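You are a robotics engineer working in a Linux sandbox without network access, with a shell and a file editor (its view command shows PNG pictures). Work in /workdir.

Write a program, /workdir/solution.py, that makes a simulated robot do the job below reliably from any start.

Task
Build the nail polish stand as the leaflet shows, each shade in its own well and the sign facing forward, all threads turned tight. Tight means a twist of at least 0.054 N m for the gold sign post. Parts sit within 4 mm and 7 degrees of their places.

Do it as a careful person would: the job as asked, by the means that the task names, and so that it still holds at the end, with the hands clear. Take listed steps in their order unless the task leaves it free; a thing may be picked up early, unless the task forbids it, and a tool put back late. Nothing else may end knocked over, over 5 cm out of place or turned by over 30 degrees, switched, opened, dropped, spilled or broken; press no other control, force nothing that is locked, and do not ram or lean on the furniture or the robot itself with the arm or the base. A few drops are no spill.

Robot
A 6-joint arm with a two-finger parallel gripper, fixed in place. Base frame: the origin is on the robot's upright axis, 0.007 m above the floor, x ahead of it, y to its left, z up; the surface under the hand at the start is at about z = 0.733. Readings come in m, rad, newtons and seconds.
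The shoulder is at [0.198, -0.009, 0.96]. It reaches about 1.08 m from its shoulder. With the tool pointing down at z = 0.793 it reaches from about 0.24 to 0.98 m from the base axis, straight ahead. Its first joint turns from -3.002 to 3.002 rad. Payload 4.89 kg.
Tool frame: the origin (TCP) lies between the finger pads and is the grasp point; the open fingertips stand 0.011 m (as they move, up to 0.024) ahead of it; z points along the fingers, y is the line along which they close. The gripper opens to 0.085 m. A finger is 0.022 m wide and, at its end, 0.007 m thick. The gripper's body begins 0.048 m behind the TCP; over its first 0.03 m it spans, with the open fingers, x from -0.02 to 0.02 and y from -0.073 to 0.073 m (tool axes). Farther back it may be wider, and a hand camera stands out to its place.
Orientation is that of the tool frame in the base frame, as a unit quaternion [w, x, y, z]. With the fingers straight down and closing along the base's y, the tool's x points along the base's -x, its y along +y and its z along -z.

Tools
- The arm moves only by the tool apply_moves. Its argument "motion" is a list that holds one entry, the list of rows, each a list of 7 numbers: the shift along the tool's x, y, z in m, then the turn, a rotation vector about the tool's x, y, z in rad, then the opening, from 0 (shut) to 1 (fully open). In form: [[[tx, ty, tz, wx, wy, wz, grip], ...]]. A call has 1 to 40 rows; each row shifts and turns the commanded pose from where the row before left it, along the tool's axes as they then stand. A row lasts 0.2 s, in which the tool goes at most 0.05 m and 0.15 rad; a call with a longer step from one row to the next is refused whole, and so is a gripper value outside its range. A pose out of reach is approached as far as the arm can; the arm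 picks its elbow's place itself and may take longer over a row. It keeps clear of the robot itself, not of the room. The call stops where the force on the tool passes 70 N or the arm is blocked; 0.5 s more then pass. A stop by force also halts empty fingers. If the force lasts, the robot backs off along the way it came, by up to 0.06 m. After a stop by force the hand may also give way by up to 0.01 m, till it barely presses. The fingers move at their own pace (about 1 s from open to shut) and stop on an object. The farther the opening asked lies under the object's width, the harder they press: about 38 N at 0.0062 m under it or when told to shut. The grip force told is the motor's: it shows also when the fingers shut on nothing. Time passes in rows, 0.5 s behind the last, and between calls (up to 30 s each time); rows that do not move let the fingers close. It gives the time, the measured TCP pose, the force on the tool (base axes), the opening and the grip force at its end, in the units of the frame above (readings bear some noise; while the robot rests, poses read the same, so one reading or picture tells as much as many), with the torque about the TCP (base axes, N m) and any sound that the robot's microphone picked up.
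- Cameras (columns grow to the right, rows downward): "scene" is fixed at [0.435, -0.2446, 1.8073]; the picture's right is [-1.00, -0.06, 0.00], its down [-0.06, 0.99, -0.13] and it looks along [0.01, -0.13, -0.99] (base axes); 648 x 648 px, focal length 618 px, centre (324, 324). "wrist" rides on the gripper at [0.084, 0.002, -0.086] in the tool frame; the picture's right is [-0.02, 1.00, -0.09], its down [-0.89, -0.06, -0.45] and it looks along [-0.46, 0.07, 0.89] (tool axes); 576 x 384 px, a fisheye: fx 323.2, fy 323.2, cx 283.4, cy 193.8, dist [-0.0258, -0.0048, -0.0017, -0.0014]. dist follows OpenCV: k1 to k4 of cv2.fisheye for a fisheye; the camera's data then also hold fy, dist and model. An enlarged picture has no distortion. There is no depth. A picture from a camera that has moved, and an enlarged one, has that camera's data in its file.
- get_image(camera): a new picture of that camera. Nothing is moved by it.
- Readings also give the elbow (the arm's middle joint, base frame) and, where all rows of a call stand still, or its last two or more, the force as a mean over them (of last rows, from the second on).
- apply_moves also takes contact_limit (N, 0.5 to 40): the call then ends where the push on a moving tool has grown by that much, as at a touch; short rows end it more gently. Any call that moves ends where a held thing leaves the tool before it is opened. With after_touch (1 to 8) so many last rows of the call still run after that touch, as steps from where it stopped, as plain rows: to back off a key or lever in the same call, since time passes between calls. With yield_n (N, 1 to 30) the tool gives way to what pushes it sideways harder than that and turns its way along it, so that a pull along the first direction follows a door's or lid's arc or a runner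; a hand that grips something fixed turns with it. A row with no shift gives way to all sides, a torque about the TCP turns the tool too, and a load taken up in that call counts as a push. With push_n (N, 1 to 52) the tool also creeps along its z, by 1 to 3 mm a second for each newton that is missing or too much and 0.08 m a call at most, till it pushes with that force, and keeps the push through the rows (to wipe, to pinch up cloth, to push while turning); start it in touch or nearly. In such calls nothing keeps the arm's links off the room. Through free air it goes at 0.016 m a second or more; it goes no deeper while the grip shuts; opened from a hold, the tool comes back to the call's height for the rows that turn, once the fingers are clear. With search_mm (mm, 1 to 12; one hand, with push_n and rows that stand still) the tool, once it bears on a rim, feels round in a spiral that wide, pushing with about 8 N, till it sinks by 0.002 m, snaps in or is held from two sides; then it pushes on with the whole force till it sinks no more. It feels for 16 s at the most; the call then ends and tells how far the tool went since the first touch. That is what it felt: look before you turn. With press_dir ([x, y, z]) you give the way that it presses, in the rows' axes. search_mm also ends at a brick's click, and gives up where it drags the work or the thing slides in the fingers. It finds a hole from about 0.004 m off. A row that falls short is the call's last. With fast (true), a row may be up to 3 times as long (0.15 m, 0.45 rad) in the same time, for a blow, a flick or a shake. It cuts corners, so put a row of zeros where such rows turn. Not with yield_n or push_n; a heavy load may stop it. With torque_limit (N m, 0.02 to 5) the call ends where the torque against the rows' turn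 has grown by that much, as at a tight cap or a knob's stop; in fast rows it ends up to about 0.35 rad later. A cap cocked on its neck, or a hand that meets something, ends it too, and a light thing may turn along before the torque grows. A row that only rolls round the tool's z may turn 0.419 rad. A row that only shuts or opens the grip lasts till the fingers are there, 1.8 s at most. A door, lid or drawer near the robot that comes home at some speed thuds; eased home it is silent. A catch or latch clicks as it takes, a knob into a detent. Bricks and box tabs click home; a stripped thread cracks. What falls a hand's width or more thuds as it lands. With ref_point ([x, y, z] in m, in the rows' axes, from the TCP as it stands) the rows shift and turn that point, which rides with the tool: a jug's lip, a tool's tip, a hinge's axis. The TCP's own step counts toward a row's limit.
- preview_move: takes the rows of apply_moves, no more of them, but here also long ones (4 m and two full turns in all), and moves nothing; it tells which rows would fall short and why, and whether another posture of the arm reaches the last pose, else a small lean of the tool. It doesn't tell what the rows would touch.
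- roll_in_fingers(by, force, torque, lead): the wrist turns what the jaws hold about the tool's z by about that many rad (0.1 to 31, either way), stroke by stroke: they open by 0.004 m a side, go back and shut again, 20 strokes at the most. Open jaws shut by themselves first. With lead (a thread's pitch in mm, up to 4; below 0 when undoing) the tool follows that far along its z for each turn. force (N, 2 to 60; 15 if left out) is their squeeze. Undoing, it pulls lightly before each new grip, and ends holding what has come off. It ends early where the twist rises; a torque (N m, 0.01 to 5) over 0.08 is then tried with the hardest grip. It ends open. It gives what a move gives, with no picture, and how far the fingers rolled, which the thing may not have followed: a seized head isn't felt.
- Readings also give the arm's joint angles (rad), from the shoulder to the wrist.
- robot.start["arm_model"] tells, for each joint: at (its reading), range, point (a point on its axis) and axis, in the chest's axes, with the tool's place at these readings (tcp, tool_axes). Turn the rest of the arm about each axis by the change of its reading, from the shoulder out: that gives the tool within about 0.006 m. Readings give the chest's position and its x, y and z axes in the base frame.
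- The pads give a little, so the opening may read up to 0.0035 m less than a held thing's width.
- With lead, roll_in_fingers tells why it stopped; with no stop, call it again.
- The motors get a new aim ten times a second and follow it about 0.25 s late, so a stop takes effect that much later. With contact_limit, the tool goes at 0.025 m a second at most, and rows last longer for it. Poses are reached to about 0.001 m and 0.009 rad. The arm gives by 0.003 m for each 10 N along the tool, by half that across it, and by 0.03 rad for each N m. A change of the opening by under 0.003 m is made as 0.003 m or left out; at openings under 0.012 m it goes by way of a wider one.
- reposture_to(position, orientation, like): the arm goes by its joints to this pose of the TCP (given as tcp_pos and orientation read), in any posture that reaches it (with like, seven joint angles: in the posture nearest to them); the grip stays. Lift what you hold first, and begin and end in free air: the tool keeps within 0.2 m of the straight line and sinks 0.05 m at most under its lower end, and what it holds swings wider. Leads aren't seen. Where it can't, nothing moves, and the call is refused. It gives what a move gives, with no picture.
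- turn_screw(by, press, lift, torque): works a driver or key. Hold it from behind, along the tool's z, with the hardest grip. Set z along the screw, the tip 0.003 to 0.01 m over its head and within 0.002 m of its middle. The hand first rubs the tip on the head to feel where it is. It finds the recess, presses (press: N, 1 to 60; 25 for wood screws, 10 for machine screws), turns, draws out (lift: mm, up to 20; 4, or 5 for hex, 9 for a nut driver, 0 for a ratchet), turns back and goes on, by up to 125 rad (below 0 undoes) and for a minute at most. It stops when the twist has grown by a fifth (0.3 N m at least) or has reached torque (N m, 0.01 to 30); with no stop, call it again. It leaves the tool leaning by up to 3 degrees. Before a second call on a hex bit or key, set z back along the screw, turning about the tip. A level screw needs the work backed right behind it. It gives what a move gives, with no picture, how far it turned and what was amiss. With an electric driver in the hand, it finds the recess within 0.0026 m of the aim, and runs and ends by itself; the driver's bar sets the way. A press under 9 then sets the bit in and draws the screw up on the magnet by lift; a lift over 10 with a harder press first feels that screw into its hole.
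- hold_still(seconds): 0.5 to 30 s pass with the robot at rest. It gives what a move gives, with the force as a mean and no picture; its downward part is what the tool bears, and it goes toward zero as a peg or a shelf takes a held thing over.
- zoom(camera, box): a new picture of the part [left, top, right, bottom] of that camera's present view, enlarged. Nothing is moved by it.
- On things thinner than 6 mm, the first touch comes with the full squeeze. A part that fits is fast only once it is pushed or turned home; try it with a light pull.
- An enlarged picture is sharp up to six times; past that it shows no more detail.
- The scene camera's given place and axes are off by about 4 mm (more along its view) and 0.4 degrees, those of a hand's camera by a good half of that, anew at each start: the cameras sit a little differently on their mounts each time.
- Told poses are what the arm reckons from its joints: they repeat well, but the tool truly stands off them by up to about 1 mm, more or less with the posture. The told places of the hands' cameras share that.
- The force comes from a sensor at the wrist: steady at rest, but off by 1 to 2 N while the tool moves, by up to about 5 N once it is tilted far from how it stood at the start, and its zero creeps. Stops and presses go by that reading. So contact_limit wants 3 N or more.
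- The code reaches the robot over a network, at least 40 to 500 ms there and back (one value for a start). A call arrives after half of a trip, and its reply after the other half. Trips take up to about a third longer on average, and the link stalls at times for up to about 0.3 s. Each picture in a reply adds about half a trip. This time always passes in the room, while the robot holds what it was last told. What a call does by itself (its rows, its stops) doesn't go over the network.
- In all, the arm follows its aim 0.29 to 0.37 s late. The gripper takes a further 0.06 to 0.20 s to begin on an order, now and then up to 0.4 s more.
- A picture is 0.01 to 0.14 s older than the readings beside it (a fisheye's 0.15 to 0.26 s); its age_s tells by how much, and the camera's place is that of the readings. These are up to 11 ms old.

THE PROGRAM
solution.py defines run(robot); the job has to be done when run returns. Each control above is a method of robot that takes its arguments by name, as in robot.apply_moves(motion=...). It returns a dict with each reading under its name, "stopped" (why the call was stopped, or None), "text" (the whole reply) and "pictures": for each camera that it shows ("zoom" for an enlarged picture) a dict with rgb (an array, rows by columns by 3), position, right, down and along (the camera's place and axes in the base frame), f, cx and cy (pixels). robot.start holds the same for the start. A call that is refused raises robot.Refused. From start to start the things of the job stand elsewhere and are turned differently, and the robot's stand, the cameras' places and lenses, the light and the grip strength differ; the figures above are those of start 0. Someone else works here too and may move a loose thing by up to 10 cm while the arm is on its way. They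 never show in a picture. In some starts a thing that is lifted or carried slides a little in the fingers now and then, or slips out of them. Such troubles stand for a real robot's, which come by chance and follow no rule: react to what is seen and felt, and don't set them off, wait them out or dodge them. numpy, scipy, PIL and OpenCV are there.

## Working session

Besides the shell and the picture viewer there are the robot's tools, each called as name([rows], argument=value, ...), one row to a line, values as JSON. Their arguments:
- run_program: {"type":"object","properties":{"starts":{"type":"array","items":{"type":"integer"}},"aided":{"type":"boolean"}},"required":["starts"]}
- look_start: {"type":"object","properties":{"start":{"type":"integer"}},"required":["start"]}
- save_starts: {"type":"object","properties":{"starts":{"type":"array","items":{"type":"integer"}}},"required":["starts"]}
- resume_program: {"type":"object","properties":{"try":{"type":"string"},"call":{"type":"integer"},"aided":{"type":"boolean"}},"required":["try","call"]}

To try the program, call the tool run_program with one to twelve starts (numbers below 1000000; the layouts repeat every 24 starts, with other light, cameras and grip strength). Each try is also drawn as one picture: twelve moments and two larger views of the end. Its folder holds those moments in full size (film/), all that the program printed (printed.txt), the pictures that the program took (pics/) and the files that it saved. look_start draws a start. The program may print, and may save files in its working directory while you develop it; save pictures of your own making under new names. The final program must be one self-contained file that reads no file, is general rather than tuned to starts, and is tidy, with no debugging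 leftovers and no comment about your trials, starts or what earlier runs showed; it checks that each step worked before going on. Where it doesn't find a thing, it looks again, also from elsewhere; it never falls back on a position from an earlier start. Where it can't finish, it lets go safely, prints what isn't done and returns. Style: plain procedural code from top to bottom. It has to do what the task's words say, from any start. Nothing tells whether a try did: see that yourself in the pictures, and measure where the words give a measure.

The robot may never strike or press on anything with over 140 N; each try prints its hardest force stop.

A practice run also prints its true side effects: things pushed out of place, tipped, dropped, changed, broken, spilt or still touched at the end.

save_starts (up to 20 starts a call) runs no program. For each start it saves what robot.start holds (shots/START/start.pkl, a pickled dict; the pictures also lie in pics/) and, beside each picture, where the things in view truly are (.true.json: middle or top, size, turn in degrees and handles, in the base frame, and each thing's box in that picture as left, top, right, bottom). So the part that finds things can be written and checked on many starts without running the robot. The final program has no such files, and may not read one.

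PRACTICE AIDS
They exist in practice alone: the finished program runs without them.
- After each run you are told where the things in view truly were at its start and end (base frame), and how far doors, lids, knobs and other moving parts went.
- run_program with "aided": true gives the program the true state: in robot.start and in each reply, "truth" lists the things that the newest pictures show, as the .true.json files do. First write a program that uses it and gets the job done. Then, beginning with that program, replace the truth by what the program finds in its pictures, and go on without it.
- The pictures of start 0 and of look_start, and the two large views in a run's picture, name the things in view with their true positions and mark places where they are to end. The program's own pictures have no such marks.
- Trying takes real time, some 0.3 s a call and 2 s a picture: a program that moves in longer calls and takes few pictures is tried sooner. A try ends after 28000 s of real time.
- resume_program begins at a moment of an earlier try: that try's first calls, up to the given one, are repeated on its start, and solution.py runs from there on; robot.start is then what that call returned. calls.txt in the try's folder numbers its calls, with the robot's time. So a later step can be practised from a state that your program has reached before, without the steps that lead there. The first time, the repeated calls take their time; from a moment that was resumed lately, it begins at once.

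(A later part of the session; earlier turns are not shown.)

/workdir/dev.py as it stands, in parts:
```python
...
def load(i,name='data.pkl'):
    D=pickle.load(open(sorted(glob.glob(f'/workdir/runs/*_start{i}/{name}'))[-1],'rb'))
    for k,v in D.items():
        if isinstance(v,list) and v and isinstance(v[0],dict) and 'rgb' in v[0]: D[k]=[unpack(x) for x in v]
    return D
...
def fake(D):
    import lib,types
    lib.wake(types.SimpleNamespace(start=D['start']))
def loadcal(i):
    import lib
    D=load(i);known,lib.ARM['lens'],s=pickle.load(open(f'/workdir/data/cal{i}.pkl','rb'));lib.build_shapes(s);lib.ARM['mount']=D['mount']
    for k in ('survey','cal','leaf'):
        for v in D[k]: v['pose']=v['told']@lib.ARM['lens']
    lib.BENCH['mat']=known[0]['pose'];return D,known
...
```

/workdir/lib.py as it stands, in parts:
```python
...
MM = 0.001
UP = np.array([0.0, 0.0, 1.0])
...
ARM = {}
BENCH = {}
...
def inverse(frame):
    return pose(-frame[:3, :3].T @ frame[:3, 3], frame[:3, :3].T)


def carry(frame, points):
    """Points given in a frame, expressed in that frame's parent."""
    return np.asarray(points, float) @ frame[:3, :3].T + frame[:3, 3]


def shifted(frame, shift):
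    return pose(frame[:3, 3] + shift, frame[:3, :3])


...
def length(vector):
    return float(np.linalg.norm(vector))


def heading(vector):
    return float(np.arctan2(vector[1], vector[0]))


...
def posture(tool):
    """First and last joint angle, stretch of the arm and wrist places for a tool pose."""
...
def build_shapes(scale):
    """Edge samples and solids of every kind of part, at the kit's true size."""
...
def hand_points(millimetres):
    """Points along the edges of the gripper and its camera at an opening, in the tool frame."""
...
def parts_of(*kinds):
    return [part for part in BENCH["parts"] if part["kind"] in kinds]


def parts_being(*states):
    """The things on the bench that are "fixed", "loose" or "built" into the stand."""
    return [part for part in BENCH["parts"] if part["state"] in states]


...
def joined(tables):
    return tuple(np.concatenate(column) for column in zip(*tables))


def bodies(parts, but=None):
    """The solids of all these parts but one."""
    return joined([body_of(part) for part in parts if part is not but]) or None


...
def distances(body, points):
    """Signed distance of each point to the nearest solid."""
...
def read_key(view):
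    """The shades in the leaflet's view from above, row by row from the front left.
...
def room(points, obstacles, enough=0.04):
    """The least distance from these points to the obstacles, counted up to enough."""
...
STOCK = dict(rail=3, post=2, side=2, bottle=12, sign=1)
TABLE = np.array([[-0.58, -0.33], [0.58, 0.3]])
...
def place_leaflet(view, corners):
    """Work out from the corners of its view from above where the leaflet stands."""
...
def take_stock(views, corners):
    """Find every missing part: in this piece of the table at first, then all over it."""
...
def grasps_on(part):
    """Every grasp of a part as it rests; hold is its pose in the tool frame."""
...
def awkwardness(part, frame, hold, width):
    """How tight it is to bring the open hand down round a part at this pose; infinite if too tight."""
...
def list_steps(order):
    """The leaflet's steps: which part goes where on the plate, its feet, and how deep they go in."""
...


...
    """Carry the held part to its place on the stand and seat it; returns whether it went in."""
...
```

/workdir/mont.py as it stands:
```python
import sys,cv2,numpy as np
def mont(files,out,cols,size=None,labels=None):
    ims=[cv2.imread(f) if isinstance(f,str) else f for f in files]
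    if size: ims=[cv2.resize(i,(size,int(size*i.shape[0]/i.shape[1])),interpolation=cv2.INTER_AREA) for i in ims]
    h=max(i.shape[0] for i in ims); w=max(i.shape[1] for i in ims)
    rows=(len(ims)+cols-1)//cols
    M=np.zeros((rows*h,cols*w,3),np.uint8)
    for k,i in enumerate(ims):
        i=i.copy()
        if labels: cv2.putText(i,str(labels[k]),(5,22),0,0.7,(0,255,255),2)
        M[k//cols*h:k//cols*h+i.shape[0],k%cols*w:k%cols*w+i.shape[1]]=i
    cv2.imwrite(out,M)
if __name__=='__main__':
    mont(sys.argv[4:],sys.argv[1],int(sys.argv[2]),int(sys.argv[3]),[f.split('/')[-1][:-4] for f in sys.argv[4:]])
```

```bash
            if grasp["cost"] + cost + known[key] < best["total"]:
                best = dict(grasp, total=grasp["cost"] + cost + known[key], open=width, part=part, seat=seat)
    return best


def alike(kind, frame):
    """The poses in which a part looks the same as in this one."""
    count = 24 if kind in ROUND else 2 if kind == "rail" else 1
    return [frame @ level_pose([0, 0, 0], 2 * np.pi * step / count) for step in range(count)]


def free_places(part, axes, yaws):
    """For each yaw, the roomiest poses on the mat or plate for a part that rests with these axes."""
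    rest, obstacles, places = resting(part["kind"], axes), bodies(BENCH["parts"], part), []
    spots = carry(BENCH["mat"], [(x, y, 0) for x in np.arange(-0.33, 0.34, 0.03)
                                 for y in np.arange(-0.13, 0.1, 0.03)])
    spots[:, 2] = ground(spots)
    for yaw in yaws:
        points, ranked = outline_of(dict(part, pose=level_pose([0, 0, 0], yaw) @ rest))[::3], []
        for spot in spots[spots[:, 2] < BENCH["mat"][2, 3] + MM]:
            taller = [column[obstacles[0][:, 2, 3] > spot[2]] for column in obstacles]
            gap = room(spot + points, taller, 0.07)
            if gap > 0.012 and np.ptp(ground(spot + points + 0.01 * unit(points * [1, 1, 0]))) < MM:
                ranked.append((gap - 0.1 * abs(length((spot - ARM["root"])[:2]) - 0.55), tuple(spot)))
        chosen = []
        for _, spot in sorted(ranked, reverse=True):
            if len(chosen) < 3 and all(length(np.subtract(spot, other)) > 0.1 for other in chosen):
                chosen.append(spot)
        places += [level_pose(spot, yaw) @ rest for spot in chosen]
    return places


def next_move(part, seat, doubt):
    """How to take a part toward its seat: straight there, else stood up or laid better on the way."""
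    kind = part["kind"]
    stands = kind not in ("post", "side")
    plan = dict(plan_move(part, alike(kind, seat), 0.5 if stands else 1.05, doubt), final=True)
    if plan["total"] == np.inf and stands:
        places = free_places(part, np.eye(3), [0] if kind in ROUND else np.arange(12) * np.pi / 6)
        plan = plan_move(part, [each for place in places for each in alike(kind, place)], 0.9, doubt)
        plan = dict(plan, total=plan["total"] + 3, final=False)
    if plan["total"] == np.inf:
        rest = max(resting_poses(kind), key=lambda rest: rest[2, :3] @ part["pose"][2, :3])
        toward = heading(ARM["root"] - BENCH["mat"][:3, 3]) - heading(rest[:3, 2])
        plan = plan_move(part, free_places(part, rest[:3, :3], toward + np.array([-0.5, 0, 0.5])), 1.05, doubt)
        plan = dict(plan, total=plan["total"] + 6, final=False)
    return plan
'''
s=s.replace('''    return sorted(found, key=lambda grasp: grasp["cost"])''','    return found').replace("Every grasp of a part as it rests, the plainest first; hold","Every grasp of a part as it rests; hold")
open('src/75_grasp.py','w').write(s)
EOF
cat > src/80_handle.py <<'EOF'


# --------------------------------------------------------------- handling parts

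def strayed(part, frame):
    """The farthest that any point of a part lies from where this pose would put it."""
    points = BENCH["edges"][part["kind"]][:, 0] * (UP if part["kind"] in ROUND else 1)
    return np.linalg.norm(carry(part["pose"], points) - carry(frame, points), axis=1).max()


def confirm(part, views, freedom, slack):
    """Refit a part if the views show it about where it should be; returns whether they do."""
    seen = dict(part)
    seen["match"] = fit(seen, views, freedom, (0.006, 0.003, 0.002), bodies(BENCH["parts"], part),
                        pose(middle_of(part)))
    log("  glance", part["name"], views[0]["n"], round(seen["match"], 2), six(inverse(part["pose"]) @ seen["pose"]))  # dev
    there = seen["match"] > 0.5 and strayed(seen, part["pose"]) < slack
    if there:
        part.update(seen)
    return there


def still_there(part):
    return confirm(part, [shoot(outline_of(part), 0.012)], [0.01, 0.01, 0, 0, 0, 0.05], 4 * MM)


def measure_hold():
    """Fit the held part's pose in the fingers; returns whether it is still held."""
    part = ARM["held"]
    if not part:
        return False
    view, others = shoot(outline_of(part), 0.012), bodies(BENCH["parts"], part)
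    part["match"] = 0.0
    for slide, tip in [(slide, tip) for slide in (0, 0.006, 0.012) for tip in (0, -0.15, 0.15, -0.3, 0.3)]:
        seen = dict(part, pose=view["tool"] @ pose([0, 0, slide], turn([0, tip, 0])) @ ARM["hold"])
        seen["match"] = fit(seen, [view], [0.002, 0.001, 0.003, 0.01, 0.05, 0.01], (0.006, 0.003, 0.0015),
                            others, view["tool"])
        if seen["match"] > part["match"] + 0.05:
            part.update(seen)
        if part["match"] > 0.78:
            break
    log("  hold", view["n"], round(part["match"], 2), six(inverse(view["tool"]) @ part["pose"] @ inverse(ARM["hold"])), ARM["width"])  # dev
    ARM["hold"] = inverse(view["tool"]) @ part["pose"]
    return True


def reach_for(part, plan):
    """Bring the open fingers round a part, looking on the way; returns whether it is between them."""
    ARM["grip"] = plan["open"] / JAW
    if not (fly(above(part["pose"] @ inverse(plan["hold"]), plan["open"])) and still_there(part)):
        return False
    tool = part["pose"] @ inverse(plan["hold"])
    reply = send(line(ARM["aim"], above(tool)) + line(above(tool), tool), contact_limit=5)
    if reply["stopped"]: log("  touched", six(inverse(tool) @ ARM["tool"]), reply["wrist_force"])  # dev
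    blocked = reply["stopped"] and ARM["tool"][2, 3] > tool[2, 3] + 3 * MM
    return not blocked and still_there(part)


def pick(part, plan):
    """Take a part by the planned grasp; returns whether it is in the hand."""
    if not reach_for(part, plan):
        return False
    ARM.update(span=plan["width"], origin=part["pose"])
    set_jaws(0)
    log("  shut", ARM["width"], plan["width"], ARM["reply"]["wrist_force"])  # dev
    if gripping():
        ARM.update(held=part, hold=inverse(ARM["tool"]) @ part["pose"])
        lifted = shifted(ARM["aim"], UP * 0.015)
        send(line(ARM["aim"], lifted, 0.005) + line(lifted, shifted(lifted, UP * 0.015), 0.01))
    return measure_hold()


def let_go():
    """Open the jaws a little and rise clear."""
    ARM["held"] = None
    set_jaws(max(ARM["span"] + 0.007, ARM["width"] + 0.006 * (ARM["grip"] == 0)))
    lifted = shifted(ARM["aim"], UP * 0.03)
    send(line(ARM["aim"], lifted, 0.008) + line(lifted, above(lifted)))


def line_up(part, frame, feet):
    """Bring the held part to a pose, correcting until its feet (points of it) stand true."""
    glide(frame @ inverse(ARM["hold"]), 0.008)
    for attempt in range(4):
        misses = (carry(frame, feet) - carry(part["pose"], feet)) * [1, 1, 0]
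        log("    miss", (misses[:, :2] @ frame[:2, :2] / MM).round(2).ravel())  # dev
        if not ARM["held"] or np.linalg.norm(misses, axis=1).max() < (0.55 + 0.1 * attempt) * MM:
            break
        spin = turn_vector(frame[:3, :3] @ part["pose"][:3, :3].T) * UP * (len(feet) > 1)
        send([pose(ARM["aim"][:3, 3] + 0.6 * misses.mean(axis=0), turn(0.6 * spin) @ ARM["aim"][:3, :3])])


def press_down(part, seat):
    """Lower the held part straight down until it bears."""
    glide(shifted(ARM["aim"], UP * (seat[2, 3] - 2.5 * MM - part["pose"][2, 3])), 0.002, 2, contact_limit=5)
    log("    pressed", six(inverse(seat) @ part["pose"]), ARM["reply"]["wrist_force"], bool(ARM["reply"]["stopped"]))  # dev


def set_down(part, place):
    """Put the held part on the bench; returns whether it got there."""
    if not (fly(shifted(place, UP * 0.03) @ inverse(ARM["hold"])) and measure_hold()):
        return False
    glide(shifted(place, UP * 0.008) @ inverse(ARM["hold"]), 0.008)
    if ARM["held"]:
        press_down(part, place)
    if not ARM["held"]:
        return False
    part["pose"] = place
    return True


def screw_tight():
    """Run the post between the fingers down its stud and twist it home; returns whether it is tight."""
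    ARM["held"] = None
    for _ in range(3):
        reply = note(ARM["robot"].roll_in_fingers(by=25, force=4, torque=0.025, lead=0.8))
        ARM.update(aim=ARM["tool"], trust=1, grip=ARM["width"] / JAW)
        if reply["stopped"]:
            break
    for _ in range(10):
        set_jaws(ARM["span"] + 0.008)
        if ARM["reply"]["joint angles"][-1] > 2.4:
            glide(ARM["aim"] @ pose(axes=turn([0, 0, -1.5])))
        set_jaws(0)
        if not gripping():
            return False
        before = ARM["tool"]
        t0 = ARM["reply"]["ft_torque"]  # dev
        reply = send([ARM["aim"] @ pose(axes=turn([0, 0, 0.015 * row])) for row in range(1, 26)], 0,
                     torque_limit=TWIST)
        turned = turn_vector(before[:3, :3].T @ ARM["tool"][:3, :3])[2]
        log("    twist", turned, reply["stopped"], t0, reply["ft_torque"])  # dev
        if "torque" in (reply["stopped"] or "") and turned < 0.1:
            return True
    return False
EOF
cat > src/90_build.py <<'EOF'


# ------------------------------------------------------------------- building

def list_steps(order):
    """The leaflet's steps: which part goes where on the plate, its feet, and how deep they go in."""
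    steps, centre, ends = [], np.zeros((1, 3)), np.array([[-1], [1]])
    hands, rows = ((-1, "left"), (1, "right")), ("front", "middle", "back")
    treads = size("first_h") - size("slot_h") + size("step_h") * np.arange(3)

    def add(label, name, place, feet, depth):
        steps.append(dict(label=label, name=name, place=pose(place), feet=feet, depth=depth))

    for end, hand in hands:
        add(f"{hand} post", "post", [end * size("stud_x"), size("stud_y"), 0], centre, size("stud_h"))
    for end, hand in hands:
        add(f"{hand} side", "side", [end * size("slot_x"), size("slot_y"), -size("slot_h")],
            ends * [0, size("tongue_l"), 0], size("slot_h"))
    for row in range(3):
        add(f"{rows[row]} rail", "rail", [0, well_place(row, 0)[1], treads[row]],
            ends * [size("slot_x"), 0, 0], size("tab_h"))
    for row in (2, 1, 0):
        for column in range(4):
            name = order[4 * row + column] + " bottle"
            add(name, name, [*well_place(row, column), treads[row] + size("rail_h") - size("well_h")],
                centre, size("well_h"))
    add("sign", "sign", [0, size("stud_y"), size("post_h")], ends * [size("stud_x"), 0, 0],
        size("pin_h") - size("post_h"))
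    return steps


def seat_of(step, rise=0.0):
    return shifted(BENCH["plate"]["pose"] @ step["place"], UP * rise)


def sight_seat(step):
    """Refit the stand in a picture of a step's place; returns whether it is there."""
    return fit_stand([shoot(carry(seat_of(step, step["depth"]), step["feet"]), 0.06)])


def insert(part, step):
    """Carry the held part to its place on the stand and seat it; returns whether it went in."""
    depth = step["depth"]
    if not (fly(seat_of(step, depth + 0.045) @ inverse(ARM["hold"])) and measure_hold()):
        return False
    if not sight_seat(step):
        find_stand()
        if not (ARM["held"] and fly(seat_of(step, depth + 0.045) @ inverse(ARM["hold"])) and measure_hold()):
            return False
    glide(seat_of(step, depth + 0.012) @ inverse(ARM["hold"]))
    for attempt in range(10):
        if not measure_hold():
            return False
        sight_seat(step)
        aside = 0.7 * MM * np.sqrt(max(0, attempt - 1)) * turn(UP * 2.4 * attempt)[0]
        line_up(part, shifted(seat_of(step, depth + 2.5 * MM), aside), step["feet"])
        if ARM["held"]:
            press_down(part, seat_of(step))
        if not measure_hold():
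            return False
        gaps = carry(part["pose"], step["feet"])[:, 2] - seat_of(step)[2, 3]
        log("    gaps", (gaps / MM).round(1))  # dev
        if gaps.max() < (0.65 * depth if part["kind"] == "post" else 4 * MM):
            return True
        glide(shifted(ARM["aim"], UP * (depth + 4 * MM - gaps.min())), 0.004)
    return False


def fasten(post, seat):
    """Screw a post that is set on its stud tight, taking it anew if it is not held along its axis."""
    if ARM["hold"][2, 2] > -np.cos(0.02) or length(carry(inverse(post["pose"]), ARM["tool"][:3, 3])[:2]) > 1.5 * MM:
        log("  REGRASP", six(ARM["hold"]))  # dev
        post["pose"] = shifted(seat, UP * (post["pose"][2, 3] - seat[2, 3]))
        let_go()
        plan = plan_move(post, [post["pose"]], 0.05, 0)
        if plan["total"] == np.inf or not reach_for(post, plan):
            return False
    return screw_tight()


def seated(part, step):
    """Whether pictures show a part in its place; if so, it counts as built."""
    part["pose"] = seat_of(step)
    for closer in (False, True):
        views = close_views(part) if closer else [shoot(outline_of(part), 0.04)]
        fit_stand(views)
        part["pose"] = seat_of(step)
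        if confirm(part, views, [0.002] * 3 + [0.02] * 3, 3 * MM):
            part.update(state="built", pose=seat_of(step))
            return True
    return False


def build_in(step):
    """Do one step of the leaflet, starting over where a part was moved or has slipped."""
    for attempt in range(10):
        parts = [part for part in parts_being("loose") if part["name"] == step["name"]]
        in_the_way = [part for part in parts
                      if beyond("plate", carry(inverse(BENCH["plate"]["pose"]), outline_of(part))).min() < 0]
        plan = min((next_move(part, seat_of(step), attempt) for part in in_the_way or parts),
                   key=lambda each: each["total"])
        if plan["total"] == np.inf:
            raise RuntimeError(f"the {step['name']} lies where the hand cannot take it")
        part, final = plan["part"], plan["final"]
        log("STEP", step["label"], attempt, loc(part), final, "cost %.2f total %.2f spare %.3f" % (plan["cost"], plan["total"], plan["open"] - plan["width"]), "" if final else loc(dict(pose=plan["seat"])))  # dev
        if final:
            step["place"] = inverse(BENCH["plate"]["pose"]) @ plan["seat"]
        done = pick(part, plan) and (insert(part, step) if final else set_down(part, plan["seat"]))
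        if done and final and part["kind"] == "post":
            done = fasten(part, seat_of(step))
        if ARM["held"] and not done:
            set_down(part, ARM["origin"])
        let_go()
        if done and final and seated(part, step):
            return
        if final or not done or not still_there(part):
            find_again(part)
    raise RuntimeError(f"the {step['name']} would not go into its place")


def withdraw():
    """Put back whatever is still held and lift the hand clear."""
    if ARM["held"]:
        set_down(ARM["held"], ARM["origin"])
        let_go()
    glide(drawn_in(shifted(ARM["aim"], UP * max(0.0, SURFACE + 0.38 - ARM["aim"][2, 3]))))


def run(robot):
    robot = Proxy(robot)  # dev
    wake(robot)
    BENCH.update(colours={})
    steps = [dict(label="the whole stand")]
    try:
        views = find_plate()
        order = read_leaflet()
        take_stock(views + overviews(stations_all_over(0.0)), TABLE)
        BENCH["order"] = order; save("stock")  # dev
        steps = list_steps(order)
        steps = dev_steps(steps)  # dev
        while steps:
            build_in(steps[0])
            steps.pop(0)
            save("step")  # dev
    except (RuntimeError, ValueError, robot.Refused) as trouble:
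        log(traceback.format_exc())  # dev
        print(f"Stopped: {trouble}. Not done: " + ", ".join(step["label"] for step in steps))
    withdraw()
    if not steps:
        print("The stand is built.")
EOF
sed -i 's/slot_w=3.5, slot_l=50.7,/slot_w=3.5, slot_l=50.7, slot_h=11.6,/' src/40_shapes.py
cat >> exp/hook.py <<'EOF'
def dev_steps(steps): return steps
EOF
sed -i "s/    print('\[%d %.0fs\]'%(DEV\['n'\],ARM\['reply'\]\['time_s'\])/    print('[%d %.0fs]'%(DEV['n'],ARM['reply']['time_s'])/; s/log('SAVE',tag)/log('SAVE',tag,'real %.0f cpu %.0f'%(time.time()-T0,time.process_time()))/; s/^DEV=dict/T0=time.time();DEV=dict/" exp/hook.py
./build.sh exp/hook.py && python3 -m pyflakes lib.py; grep -n "built\")\|loose_parts\|stand_parts\|off_mat\|off_plate\|holding" lib.py
```

```text
788:        off_mat, on_plate = beyond("mat", local), beyond("plate", local) < 0
789:        pattern = np.where(on_plate, -1.5, np.where(off_mat < 0, 1.0, -0.7 * (off_mat < 0.05)))
1236:    for part in parts_being("built"):
1243:    for part in parts_being("built"):
python3.13: No module named pyflakes
```

```bash
cd /workdir && export OMP_NUM_THREADS=1 OPENBLAS_NUM_THREADS=1 && cat > tmp/t2.py <<'EOF'
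import sys;sys.path.insert(0,'/workdir')
from dev import *
import lib
from lib import *
lib.overviews=lambda s:[];lib.close_views=lambda p:[]
for i in map(int,sys.argv[1:]):
    D=load(i);fake(D);D,known=loadcal(i);t=time.time()
    plate=dict(kind='plate',name='plate',state='built',pose=known[0]['pose'])
    BENCH.update(plate=plate,parts=[plate,dict(kind='mat',state='fixed',pose=plate['pose'])],colours={},unseen=.2)
    v=D['leaf'][0];m,order,c=read_key(v);place_leaflet(v,c)
    _spot=lib.spot
    def sp(*a):
        r=_spot(*a);print('  ',a[0],[round(p['match'],2) for p in r]);return r
    lib.spot=sp
    try: take_stock(D['cal']+D['survey'],TABLE)
    except RuntimeError as e: print(e)
    lib.spot=_spot
    print(i,'yaw %.1f'%np.degrees(heading(BENCH['back'][:3,0])),'slope %.1f'%np.degrees(np.arcsin(parts_of('leaflet')[0]['pose'][2,1])),'%.0fs'%(time.time()-t),flush=True)
    BENCH['order']=order
    pickle.dump(({k:v for k,v in ARM.items() if k!='robot'},{k:v for k,v in BENCH.items() if k not in('edges','solids')}),open(f'data/bench{i}.pkl','wb'))
EOF
(python3 tmp/t2.py 0 1 2 4 9 10 > tmp/o1.txt 2>&1 &); python3 tmp/t2.py 15 16 17 20 22 23 > tmp/o2.txt 2>&1; sleep 15; cat tmp/o1.txt tmp/o2.txt
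```

```text
   rail [0.87, 0.82, 0.81]
   post [0.9, 0.85, 0.3]
   side [0.8, 0.75, 0.3]
   bottle [0.86, 0.79, 0.79, 0.78, 0.76, 0.75, 0.75, 0.74, 0.74, 0.73, 0.7, 0.61, 0.31]
   sign [0.78]
0 yaw -177.2 slope 60.4 36s
   rail [0.87, 0.86, 0.85]
   post [0.89, 0.86, 0.47, 0.33]
   side [0.82, 0.77]
   bottle [0.87, 0.86, 0.83, 0.8, 0.79, 0.79, 0.77, 0.77, 0.74, 0.74, 0.72, 0.65, 0.36]
   sign [0.87, 0.45]
1 yaw 170.9 slope 58.4 37s
   rail [0.94, 0.93, 0.83]
   post [0.93, 0.91, 0.46, 0.43]
   side [0.82, 0.82]
   bottle [0.91, 0.88, 0.84, 0.83, 0.83, 0.82, 0.82, 0.81, 0.8, 0.8, 0.78, 0.64, 0.51, 0.3]
   sign [0.86, 0.41]
2 yaw 176.2 slope 61.0 34s
   rail [0.87, 0.85, 0.84]
   post [0.81, 0.77, 0.52, 0.44]
   side [0.81, 0.77, 0.43, 0.33]
   bottle [0.89, 0.85, 0.84, 0.82, 0.81, 0.8, 0.77, 0.77, 0.76, 0.73, 0.69, 0.6, 0.36]
   sign [0.8, 0.46]
4 yaw 167.2 slope 57.5 33s
   rail [0.91, 0.85, 0.84]
   post [0.87, 0.83, 0.51, 0.38]
   side [0.8, 0.78, 0.41, 0.39]
   bottle [0.9, 0.86, 0.82, 0.82, 0.79, 0.79, 0.78, 0.78, 0.75, 0.73, 0.72, 0.63, 0.42, 0.34]
   sign [0.85]
9 yaw -140.8 slope 59.1 35s
   rail [0.87, 0.87, 0.83]
   post [0.87, 0.84, 0.41, 0.38]
   side [0.77, 0.74]
   bottle [0.89, 0.86, 0.81, 0.78, 0.77, 0.77, 0.75, 0.74, 0.73, 0.73, 0.72, 0.64, 0.38, 0.32]
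   sign [0.8]
10 yaw 176.2 slope 61.9 37s
   rail [0.95, 0.94, 0.92]
   post [0.92, 0.91, 0.44, 0.4]
   side [0.83, 0.83, 0.47, 0.41]
   bottle [0.91, 0.87, 0.87, 0.86, 0.85, 0.85, 0.84, 0.83, 0.82, 0.81, 0.81, 0.8, 0.43, 0.31]
   sign [0.84, 0.56]
15 yaw -93.5 slope 59.6 34s
   rail [0.88, 0.87, 0.85]
   post [0.92, 0.87, 0.56, 0.52]
   side [0.83, 0.78]
   bottle [0.87, 0.84, 0.84, 0.83, 0.82, 0.82, 0.81, 0.8, 0.8, 0.74, 0.74, 0.7, 0.38]
   sign [0.79, 0.42, 0.4]
16 yaw -172.2 slope 57.2 36s
   rail [0.91, 0.9, 0.88]
   post [0.91, 0.88, 0.33, 0.3]
   side [0.85, 0.84]
   bottle [0.89, 0.89, 0.86, 0.85, 0.85, 0.81, 0.79, 0.79, 0.78, 0.75, 0.75, 0.67, 0.33]
   sign [0.68, 0.37]
17 yaw 179.7 slope 58.9 39s
   rail [0.86, 0.85, 0.78]
   post [0.93, 0.89, 0.55, 0.45]
   side [0.81, 0.79, 0.3]
   bottle [0.9, 0.89, 0.87, 0.85, 0.83, 0.83, 0.83, 0.8, 0.8, 0.79, 0.77, 0.7, 0.47, 0.4]
   sign [0.9, 0.45]
20 yaw -177.7 slope 63.2 33s
   rail [0.94, 0.93, 0.9]
   post [0.89, 0.81, 0.53, 0.52]
   side [0.78, 0.77]
   bottle [0.9, 0.9, 0.88, 0.85, 0.84, 0.82, 0.81, 0.8, 0.78, 0.77, 0.77, 0.75]
   sign [0.86]
22 yaw -173.1 slope 60.8 34s
   rail [0.88, 0.87, 0.84]
   post [0.9, 0.88, 0.35]
   side [0.83, 0.82, 0.37, 0.32]
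   bottle [0.9, 0.9, 0.9, 0.84, 0.83, 0.82, 0.81, 0.81, 0.8, 0.78, 0.76, 0.71, 0.32]
   sign [0.79, 0.42]
23 yaw -176.5 slope 59.6 39s
```

```bash
cd /workdir && export OMP_NUM_THREADS=1 OPENBLAS_NUM_THREADS=1 && cat > tmp/t3.py <<'EOF'
import sys;sys.path.insert(0,'/workdir')
from dev import *
import lib
from lib import *
def loc(F): return (carry(inverse(BENCH['plate']['pose']),F[:3,3])*1000).round(0)
def lean(F): return np.degrees(np.arccos(np.clip(-F[2,2],-1,1)))
for i in sys.argv[1:]:
    a,b=pickle.load(open(f'data/bench{i}.pkl' if i.isdigit() else i,'rb'))[:2];ARM.update(a);BENCH.update(b);build_shapes(BENCH['scale']);hand_points.cache_clear()
    t=time.time();print('==',i)
    for step in list_steps(BENCH['order']):
        for k in range(5):
            t1=time.time()
            plan=min((next_move(p,seat_of(step),0) for p in parts_being('loose') if p['name']==step['name']),key=lambda p:p['total'])
            if plan['total']==np.inf: print(step['label'],'NO PLAN');part=[p for p in parts_being('loose') if p['name']==step['name']][0];part['pose']=seat_of(step);break
            part=plan['part']
            if plan['total']>0.35 or k: print('  ',step['label'],loc(part['pose']),'cost %.2f total %.2f spare %.0f lean %.0f -> %.0f'%(plan['cost'],plan['total'],1000*(plan['open']-plan['width']),lean(part['pose']@inverse(plan['hold'])),lean(plan['seat']@inverse(plan['hold']))),'' if plan['final'] else (loc(plan['seat']),plan['seat'][2,:3].round(1)),'%.1fs'%(time.time()-t1))
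            part['pose']=plan['seat']
            if plan['final']: break
        part['state']='built'
    print('%.0fs'%(time.time()-t),flush=True)
EOF
(python3 tmp/t3.py 0 1 2 4 9 10 > tmp/o1.txt 2>&1 &); python3 tmp/t3.py 15 16 17 20 22 23 > tmp/o2.txt 2>&1; sleep 15; cat tmp/o1.txt tmp/o2.txt
```

```text
== 0
   front rail [259. -36. -16.] cost 0.00 total 0.49 spare 9 lean 0 -> 0  0.3s
   middle rail [244. -97. -15.] cost 0.00 total 0.71 spare 5 lean 0 -> 0  0.2s
3s
== 1
   left side [213.  46. -15.] cost 0.15 total 0.44 spare 16 lean 9 -> 9  0.1s
orange bottle NO PLAN
sign NO PLAN
3s
== 2
   back rail [266. 190. -27.] cost 0.00 total 0.54 spare 16 lean 0 -> 0  0.1s
3s
== 4
   left post [337.  28. -16.] cost 0.30 total 0.41 spare 16 lean 17 -> 17  0.3s
   right post [352.  79. -16.] cost 0.30 total 0.41 spare 16 lean 17 -> 17  0.1s
   left side [231.  82. -16.] cost 0.15 total 0.49 spare 16 lean 9 -> 9  0.1s
   middle rail [248. -89. -15.] cost 0.15 total 0.42 spare 16 lean 9 -> 9  0.1s
   back rail [ 273. -155.  -16.] cost 0.30 total 0.54 spare 16 lean 17 -> 17  0.0s
3s
== 9
   middle rail [268. -98. -16.] cost 0.00 total 0.73 spare 5 lean 0 -> 0  0.2s
3s
== 10
3s
== 15
   back rail [ 245. -147.  -15.] cost 0.89 total 1.17 spare 16 lean 26 -> 26  0.1s
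3s
== 16
   blue bottle [-358.   37.  -16.] cost 0.45 total 0.63 spare 16 lean 26 -> 26  0.1s
sign NO PLAN
3s
== 17
   blue bottle [-366.   17.  -16.] cost 0.30 total 0.41 spare 16 lean 17 -> 17  0.1s
   sign [-51. 147. -16.] cost 0.15 total 6.31 spare 16 lean 9 -> 9 (array([ 270., -103.,   -4.]), array([0., 1., 0.])) 0.5s
   sign [ 270. -103.   -4.] cost 0.00 total 6.00 spare 16 lean 0 -> 0 (array([ 270., -103.,   -4.]), array([0., 1., 0.])) 0.4s
   sign [ 270. -103.   -4.] cost 0.00 total 6.00 spare 16 lean 0 -> 0 (array([ 270., -103.,   -4.]), array([0., 1., 0.])) 0.4s
   sign [ 270. -103.   -4.] cost 0.00 total 6.00 spare 16 lean 0 -> 0 (array([ 270., -103.,   -4.]), array([0., 1., 0.])) 0.4s
   sign [ 270. -103.   -4.] cost 0.00 total 6.00 spare 16 lean 0 -> 0 (array([ 270., -103.,   -4.]), array([0., 1., 0.])) 0.4s
5s
== 20
2s
== 22
   grey bottle [-393.   14.  -28.] cost 0.45 total 0.51 spare 16 lean 26 -> 26  0.1s
   sign [-72. 138. -14.] cost 0.50 total 0.62 spare 16 lean 0 -> 0  0.2s
3s
== 23
   middle rail [ 250. -150.  -15.] cost 0.00 total 0.47 spare 9 lean 0 -> 0  0.1s
   sign [  5. 171.  -8.] cost 0.00 total 6.05 spare 16 lean 4 -> 0 (array([276., -60.,  -4.]), array([0., 1., 0.])) 0.4s
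   sign [276. -60.  -4.] cost 0.00 total 6.02 spare 16 lean 0 -> 0 (array([265., -74.,  -4.]), array([0., 1., 0.])) 0.4s
   sign [265. -74.  -4.] cost 0.00 total 6.00 spare 16 lean 0 -> 0 (array([265., -74.,  -4.]), array([0., 1., 0.])) 0.4s
   sign [265. -74.  -4.] cost 0.00 total 6.00 spare 16 lean 0 -> 0 (array([265., -74.,  -4.]), array([0., 1., 0.])) 0.4s
   sign [265. -74.  -4.] cost 0.00 total 6.00 spare 16 lean 0 -> 0 (array([265., -74.,  -4.]), array([0., 1., 0.])) 0.4s
5s
```

```bash
cd /workdir && export OMP_NUM_THREADS=1 OPENBLAS_NUM_THREADS=1 && cat > tmp/t4.py <<'EOF'
import sys;sys.path.insert(0,'/workdir')
from dev import *
import lib
from lib import *
def why(part,frame,hold,width):
    tool=frame@inverse(hold);j=posture(tool);hand=carry(tool,hand_points(round(width/MM)))
    floors=parts_of('mat','plate');others=bodies(parts_of('leaflet',*STOCK),part)
    return 'lean %3.0f str %.3f/%.3f roll %5.2f skew %.2f w %5.2f self %4.1f floor %4.1f oth %4.1f leaf %3.0f link %3.0f => %.2f'%(np.degrees(np.arccos(np.clip(-tool[2,2],-1,1))),j['stretch'],posture(shifted(tool,UP*.07))['stretch'],j['roll'],j['skew'],j['waist'],1e3*room(hand,bodies([dict(part,pose=frame)])),1e3*room(hand,bodies(floors)),1e3*room(hand,others),1e3*room(hand,bodies(parts_of('leaflet'))),1e3*distances(joined([others,bodies(floors)]),j['links']).min(),awkwardness(part,frame,hold,width))
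i,name=sys.argv[1:3]
a,b=pickle.load(open(f'data/bench{i}.pkl' if i.isdigit() else i,'rb'))[:2];ARM.update(a);BENCH.update(b);build_shapes(BENCH['scale'])
for step in list_steps(BENCH['order']):
    c=[p for p in parts_being('loose') if p['name']==step['name']]
    if not c: continue
    part=c[0]
    if step['name']==name: break
    part.update(pose=seat_of(step),state='built')
print(part['pose'],length(part['pose'][:2,3]-ARM['root'][:2]))
for g in grasps_on(part):
    if g['cost']<float(sys.argv[3]):
        h=inverse(g['hold']);print((h[:3,3]*1e3).round(0),h[:3,2].round(2),why(part,part['pose'],g['hold'],g['width']+.009))
        if len(sys.argv)>4: print('                          seat',why(part,seat_of(step),g['hold'],g['width']+.007))
EOF
python3 tmp/t4.py 1 "orange bottle" 0.65; python3 tmp/t4.py 1 sign 0.2 s;python3 tmp/t4.py 16 sign 0.2 s
```

```text
[[ 0.1506  0.      0.9886  0.8285]
 [ 0.9886 -0.     -0.1506 -0.6152]
 [ 0.      1.     -0.      0.7591]
 [ 0.      0.      0.      1.    ]] 0.9843438923254979
[-0. 18. 58.] [ 0.   -0.83 -0.56] lean  34 str 1.304/1.312 roll  2.67 skew 0.30 w -0.71 self  4.6 floor  1.3 oth 40.0 leaf  40 link 227 => inf
[-0. 17. 57.] [ 0.   -0.9  -0.43] lean  26 str 1.260/1.269 roll  2.62 skew 0.24 w -0.72 self  4.6 floor  0.1 oth 40.0 leaf  40 link 245 => inf
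[-0. 16. 56.] [ 0.   -0.96 -0.3 ] lean  17 str 1.217/1.226 roll  2.57 skew 0.16 w -0.74 self  4.7 floor -0.3 oth 40.0 leaf  40 link 227 => inf
[-0. 16. 55.] [ 0.   -0.99 -0.15] lean   9 str 1.173/1.182 roll  2.54 skew 0.09 w -0.76 self  4.7 floor  0.1 oth 40.0 leaf  40 link 210 => inf
[-0. 16. 54.] [ 0. -1.  0.] lean   0 str 1.131/1.140 roll  2.51 skew 0.00 w -0.78 self  4.6 floor  1.3 oth 40.0 leaf  40 link 194 => inf
[-0. 16. 53.] [ 0.   -0.99  0.15] lean   9 str 1.091/1.099 roll  2.50 skew 0.09 w -0.80 self  4.7 floor  0.1 oth 40.0 leaf  40 link 180 => inf
[-0. 16. 52.] [ 0.   -0.96  0.3 ] lean  17 str 1.054/1.060 roll  2.49 skew 0.18 w -0.82 self  4.7 floor -0.3 oth 40.0 leaf  40 link 161 => inf
[-0. 17. 50.] [ 0.   -0.9   0.43] lean  26 str 1.021/1.024 roll  2.50 skew 0.28 w -0.85 self  4.7 floor  0.1 oth 40.0 leaf  40 link 123 => inf
[-0. 18. 49.] [ 0.   -0.83  0.56] lean  34 str 0.993/0.994 roll  2.52 skew 0.37 w -0.87 self  4.6 floor  1.3 oth 40.0 leaf  40 link  82 => inf
[ 0. 18. 49.] [ 0.   -0.83  0.56] lean  34 str 0.993/0.994 roll -0.63 skew 0.37 w -0.87 self  4.6 floor  1.3 oth 12.3 leaf  40 link  82 => inf
[ 0. 17. 50.] [ 0.   -0.9   0.43] lean  26 str 1.021/1.024 roll -0.65 skew 0.28 w -0.85 self  4.7 floor  0.1 oth 25.4 leaf  40 link 123 => inf
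[ 0. 16. 52.] [ 0.   -0.96  0.3 ] lean  17 str 1.054/1.060 roll -0.65 skew 0.18 w -0.82 self  4.7 floor -0.3 oth 40.0 leaf  40 link 161 => inf
[ 0. 16. 53.] [ 0.   -0.99  0.15] lean   9 str 1.091/1.099 roll -0.64 skew 0.09 w -0.80 self  4.7 floor  0.1 oth 40.0 leaf  40 link 180 => inf
[ 0. 16. 54.] [ 0. -1.  0.] lean   0 str 1.131/1.140 roll -0.63 skew 0.00 w -0.78 self  4.6 floor  1.3 oth 40.0 leaf  40 link 194 => inf
[ 0. 16. 55.] [ 0.   -0.99 -0.15] lean   9 str 1.173/1.182 roll -0.60 skew 0.09 w -0.76 self  4.7 floor  0.1 oth 40.0 leaf  40 link 210 => inf
[ 0. 16. 56.] [ 0.   -0.96 -0.3 ] lean  17 str 1.217/1.226 roll -0.57 skew 0.16 w -0.74 self  4.7 floor -0.3 oth 40.0 leaf  40 link 227 => inf
[ 0. 17. 57.] [ 0.   -0.9  -0.43] lean  26 str 1.260/1.269 roll -0.52 skew 0.24 w -0.72 self  4.6 floor  0.1 oth 40.0 leaf  40 link 245 => inf
[ 0. 18. 58.] [ 0.   -0.83 -0.56] lean  34 str 1.304/1.312 roll -0.47 skew 0.30 w -0.71 self  4.6 floor  1.3 oth 40.0 leaf  40 link 227 => inf
[-0. 16. 24.] [ 0.   -0.96 -0.3 ] lean  17 str 1.182/1.191 roll  2.56 skew 0.17 w -0.76 self  4.7 floor  0.1 oth 40.0 leaf  40 link 216 => inf
[-0. 16. 23.] [ 0.   -0.99 -0.15] lean   9 str 1.139/1.148 roll  2.52 skew 0.09 w -0.78 self  4.7 floor  0.5 oth 40.0 leaf  40 link 203 => inf
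[-0. 16. 22.] [ 0. -1.  0.] lean   0 str 1.097/1.106 roll  2.50 skew 0.00 w -0.80 self  4.7 floor  1.7 oth 40.0 leaf  40 link 193 => inf
[-0. 16. 21.] [ 0.   -0.99  0.15] lean   9 str 1.058/1.065 roll  2.48 skew 0.09 w -0.82 self  4.7 floor  0.5 oth 40.0 leaf  40 link 173 => inf
[-0. 16. 20.] [ 0.   -0.96  0.3 ] lean  17 str 1.021/1.027 roll  2.47 skew 0.19 w -0.85 self  4.7 floor  0.1 oth 40.0 leaf  40 link 133 => inf
[ 0. 16. 20.] [ 0.   -0.96  0.3 ] lean  17 str 1.021/1.027 roll -0.67 skew 0.19 w -0.85 self  4.7 floor  0.1 oth 16.0 leaf  40 link 133 => inf
[ 0. 16. 21.] [ 0.   -0.99  0.15] lean   9 str 1.058/1.065 roll -0.66 skew 0.09 w -0.82 self  4.7 floor  0.5 oth 26.7 leaf  40 link 173 => inf
[ 0. 16. 22.] [ 0. -1.  0.] lean   0 str 1.097/1.106 roll -0.65 skew 0.00 w -0.80 self  4.7 floor  1.7 oth 40.0 leaf  40 link 193 => inf
[ 0. 16. 23.] [ 0.   -0.99 -0.15] lean   9 str 1.139/1.148 roll -0.62 skew 0.09 w -0.78 self  4.7 floor  0.5 oth 40.0 leaf  40 link 203 => inf
[ 0. 16. 24.] [ 0.   -0.96 -0.3 ] lean  17 str 1.182/1.191 roll -0.58 skew 0.17 w -0.76 self  4.7 floor  0.1 oth 40.0 leaf  40 link 216 => inf
[[-0.718   0.6944  0.0474  0.6228]
 [-0.6892 -0.6999 -0.1874 -0.7359]
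 [-0.0969 -0.1672  0.9811  0.7568]
 [ 0.      0.      0.      1.    ]] 0.9264034803023785
[-1. -9. 46.] [ 0.15  0.   -0.99] lean  10 str 1.054/1.067 roll  1.32 skew 0.09 w -1.04 self  4.3 floor 23.8 oth 40.0 leaf  40 link 156 => inf
                          seat lean   9 str 0.829/0.865 roll  2.09 skew 0.13 w -1.18 self  3.3 floor 40.0 oth 25.3 leaf  40 link 267 => 0.08
[ 0. -9. 46.] [ 0.  0. -1.] lean  11 str 1.061/1.075 roll  1.28 skew 0.05 w -1.08 self  4.3 floor 24.1 oth 40.0 leaf  40 link 166 => inf
                          seat lean   0 str 0.799/0.836 roll  2.04 skew 0.00 w -1.22 self  3.3 floor 40.0 oth 25.6 leaf  40 link 275 => 0.04
[ 1. -9. 46.] [-0.15  0.   -0.99] lean  17 str 1.069/1.082 roll  1.24 skew 0.18 w -1.12 self  4.3 floor 25.4 oth 40.0 leaf  40 link 164 => inf
                          seat lean   9 str 0.770/0.807 roll  2.00 skew 0.14 w -1.27 self  3.3 floor 40.0 oth 25.3 leaf  40 link 267 => 0.08
[ 1. -9. 46.] [-0.15  0.   -0.99] lean  17 str 1.069/1.082 roll -1.90 skew 0.18 w -1.12 self  4.3 floor 25.4 oth 40.0 leaf  40 link 164 => inf
                          seat lean   9 str 0.770/0.807 roll -1.15 skew 0.14 w -1.27 self  3.3 floor 40.0 oth 25.3 leaf  40 link 267 => 0.05
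[-0. -9. 46.] [ 0.  0. -1.] lean  11 str 1.061/1.075 roll -1.86 skew 0.05 w -1.08 self  4.3 floor 24.1 oth 40.0 leaf  40 link 166 => inf
                          seat lean   0 str 0.799/0.836 roll -1.10 skew 0.00 w -1.22 self  3.3 floor 40.0 oth 25.6 leaf  40 link 275 => 0.01
[-1. -9. 46.] [ 0.15 -0.   -0.99] lean  10 str 1.054/1.067 roll -1.82 skew 0.09 w -1.04 self  4.3 floor 23.8 oth 40.0 leaf  40 link 156 => inf
                          seat lean   9 str 0.829/0.865 roll -1.05 skew 0.13 w -1.18 self  3.3 floor 40.0 oth 25.3 leaf  40 link 267 => 0.05
[[-0.5068  0.8621 -0.      0.7913]
 [-0.8621 -0.5068 -0.     -0.6444]
 [-0.      0.      1.      0.7643]
 [ 0.      0.      0.      1.    ]] 0.9747934782014936
[ -1. -10.  47.] [ 0.15  0.   -0.99] lean   9 str 1.045/1.057 roll  1.27 skew 0.14 w -0.83 self  4.7 floor 23.1 oth 40.0 leaf  40 link 108 => inf
                          seat lean   9 str 0.874/0.910 roll  2.12 skew 0.13 w -1.04 self  3.7 floor 40.0 oth 26.8 leaf  40 link 268 => 0.08
[  0. -10.  47.] [ 0.  0. -1.] lean   0 str 1.054/1.067 roll  1.24 skew 0.00 w -0.86 self  4.7 floor 24.4 oth 40.0 leaf  40 link 115 => inf
                          seat lean   0 str 0.844/0.880 roll  2.07 skew 0.00 w -1.09 self  3.7 floor 40.0 oth 27.1 leaf  40 link 275 => 0.04
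[  1. -10.  47.] [-0.15  0.   -0.99] lean   9 str 1.064/1.077 roll  1.20 skew 0.14 w -0.90 self  4.7 floor 23.1 oth 40.0 leaf  40 link 127 => inf
                          seat lean   9 str 0.814/0.850 roll  2.03 skew 0.13 w -1.13 self  3.7 floor 40.0 oth 26.8 leaf  40 link 268 => 0.08
[  1. -10.  47.] [-0.15  0.   -0.99] lean   9 str 1.064/1.077 roll -1.94 skew 0.14 w -0.90 self  4.7 floor 23.1 oth 40.0 leaf  40 link 127 => inf
                          seat lean   9 str 0.814/0.850 roll -1.12 skew 0.13 w -1.13 self  3.7 floor 40.0 oth 26.8 leaf  40 link 268 => 0.05
[  0. -10.  47.] [ 0.  0. -1.] lean   0 str 1.054/1.067 roll -1.90 skew 0.00 w -0.86 self  4.7 floor 24.4 oth 40.0 leaf  40 link 115 => inf
                          seat lean   0 str 0.844/0.880 roll -1.07 skew 0.00 w -1.09 self  3.7 floor 40.0 oth 27.1 leaf  40 link 275 => 0.01
[ -1. -10.  47.] [ 0.15 -0.   -0.99] lean   9 str 1.045/1.057 roll -1.87 skew 0.14 w -0.83 self  4.7 floor 23.1 oth 40.0 leaf  40 link 108 => inf
                          seat lean   9 str 0.874/0.910 roll -1.03 skew 0.13 w -1.04 self  3.7 floor 40.0 oth 26.8 leaf  40 link 268 => 0.05
```

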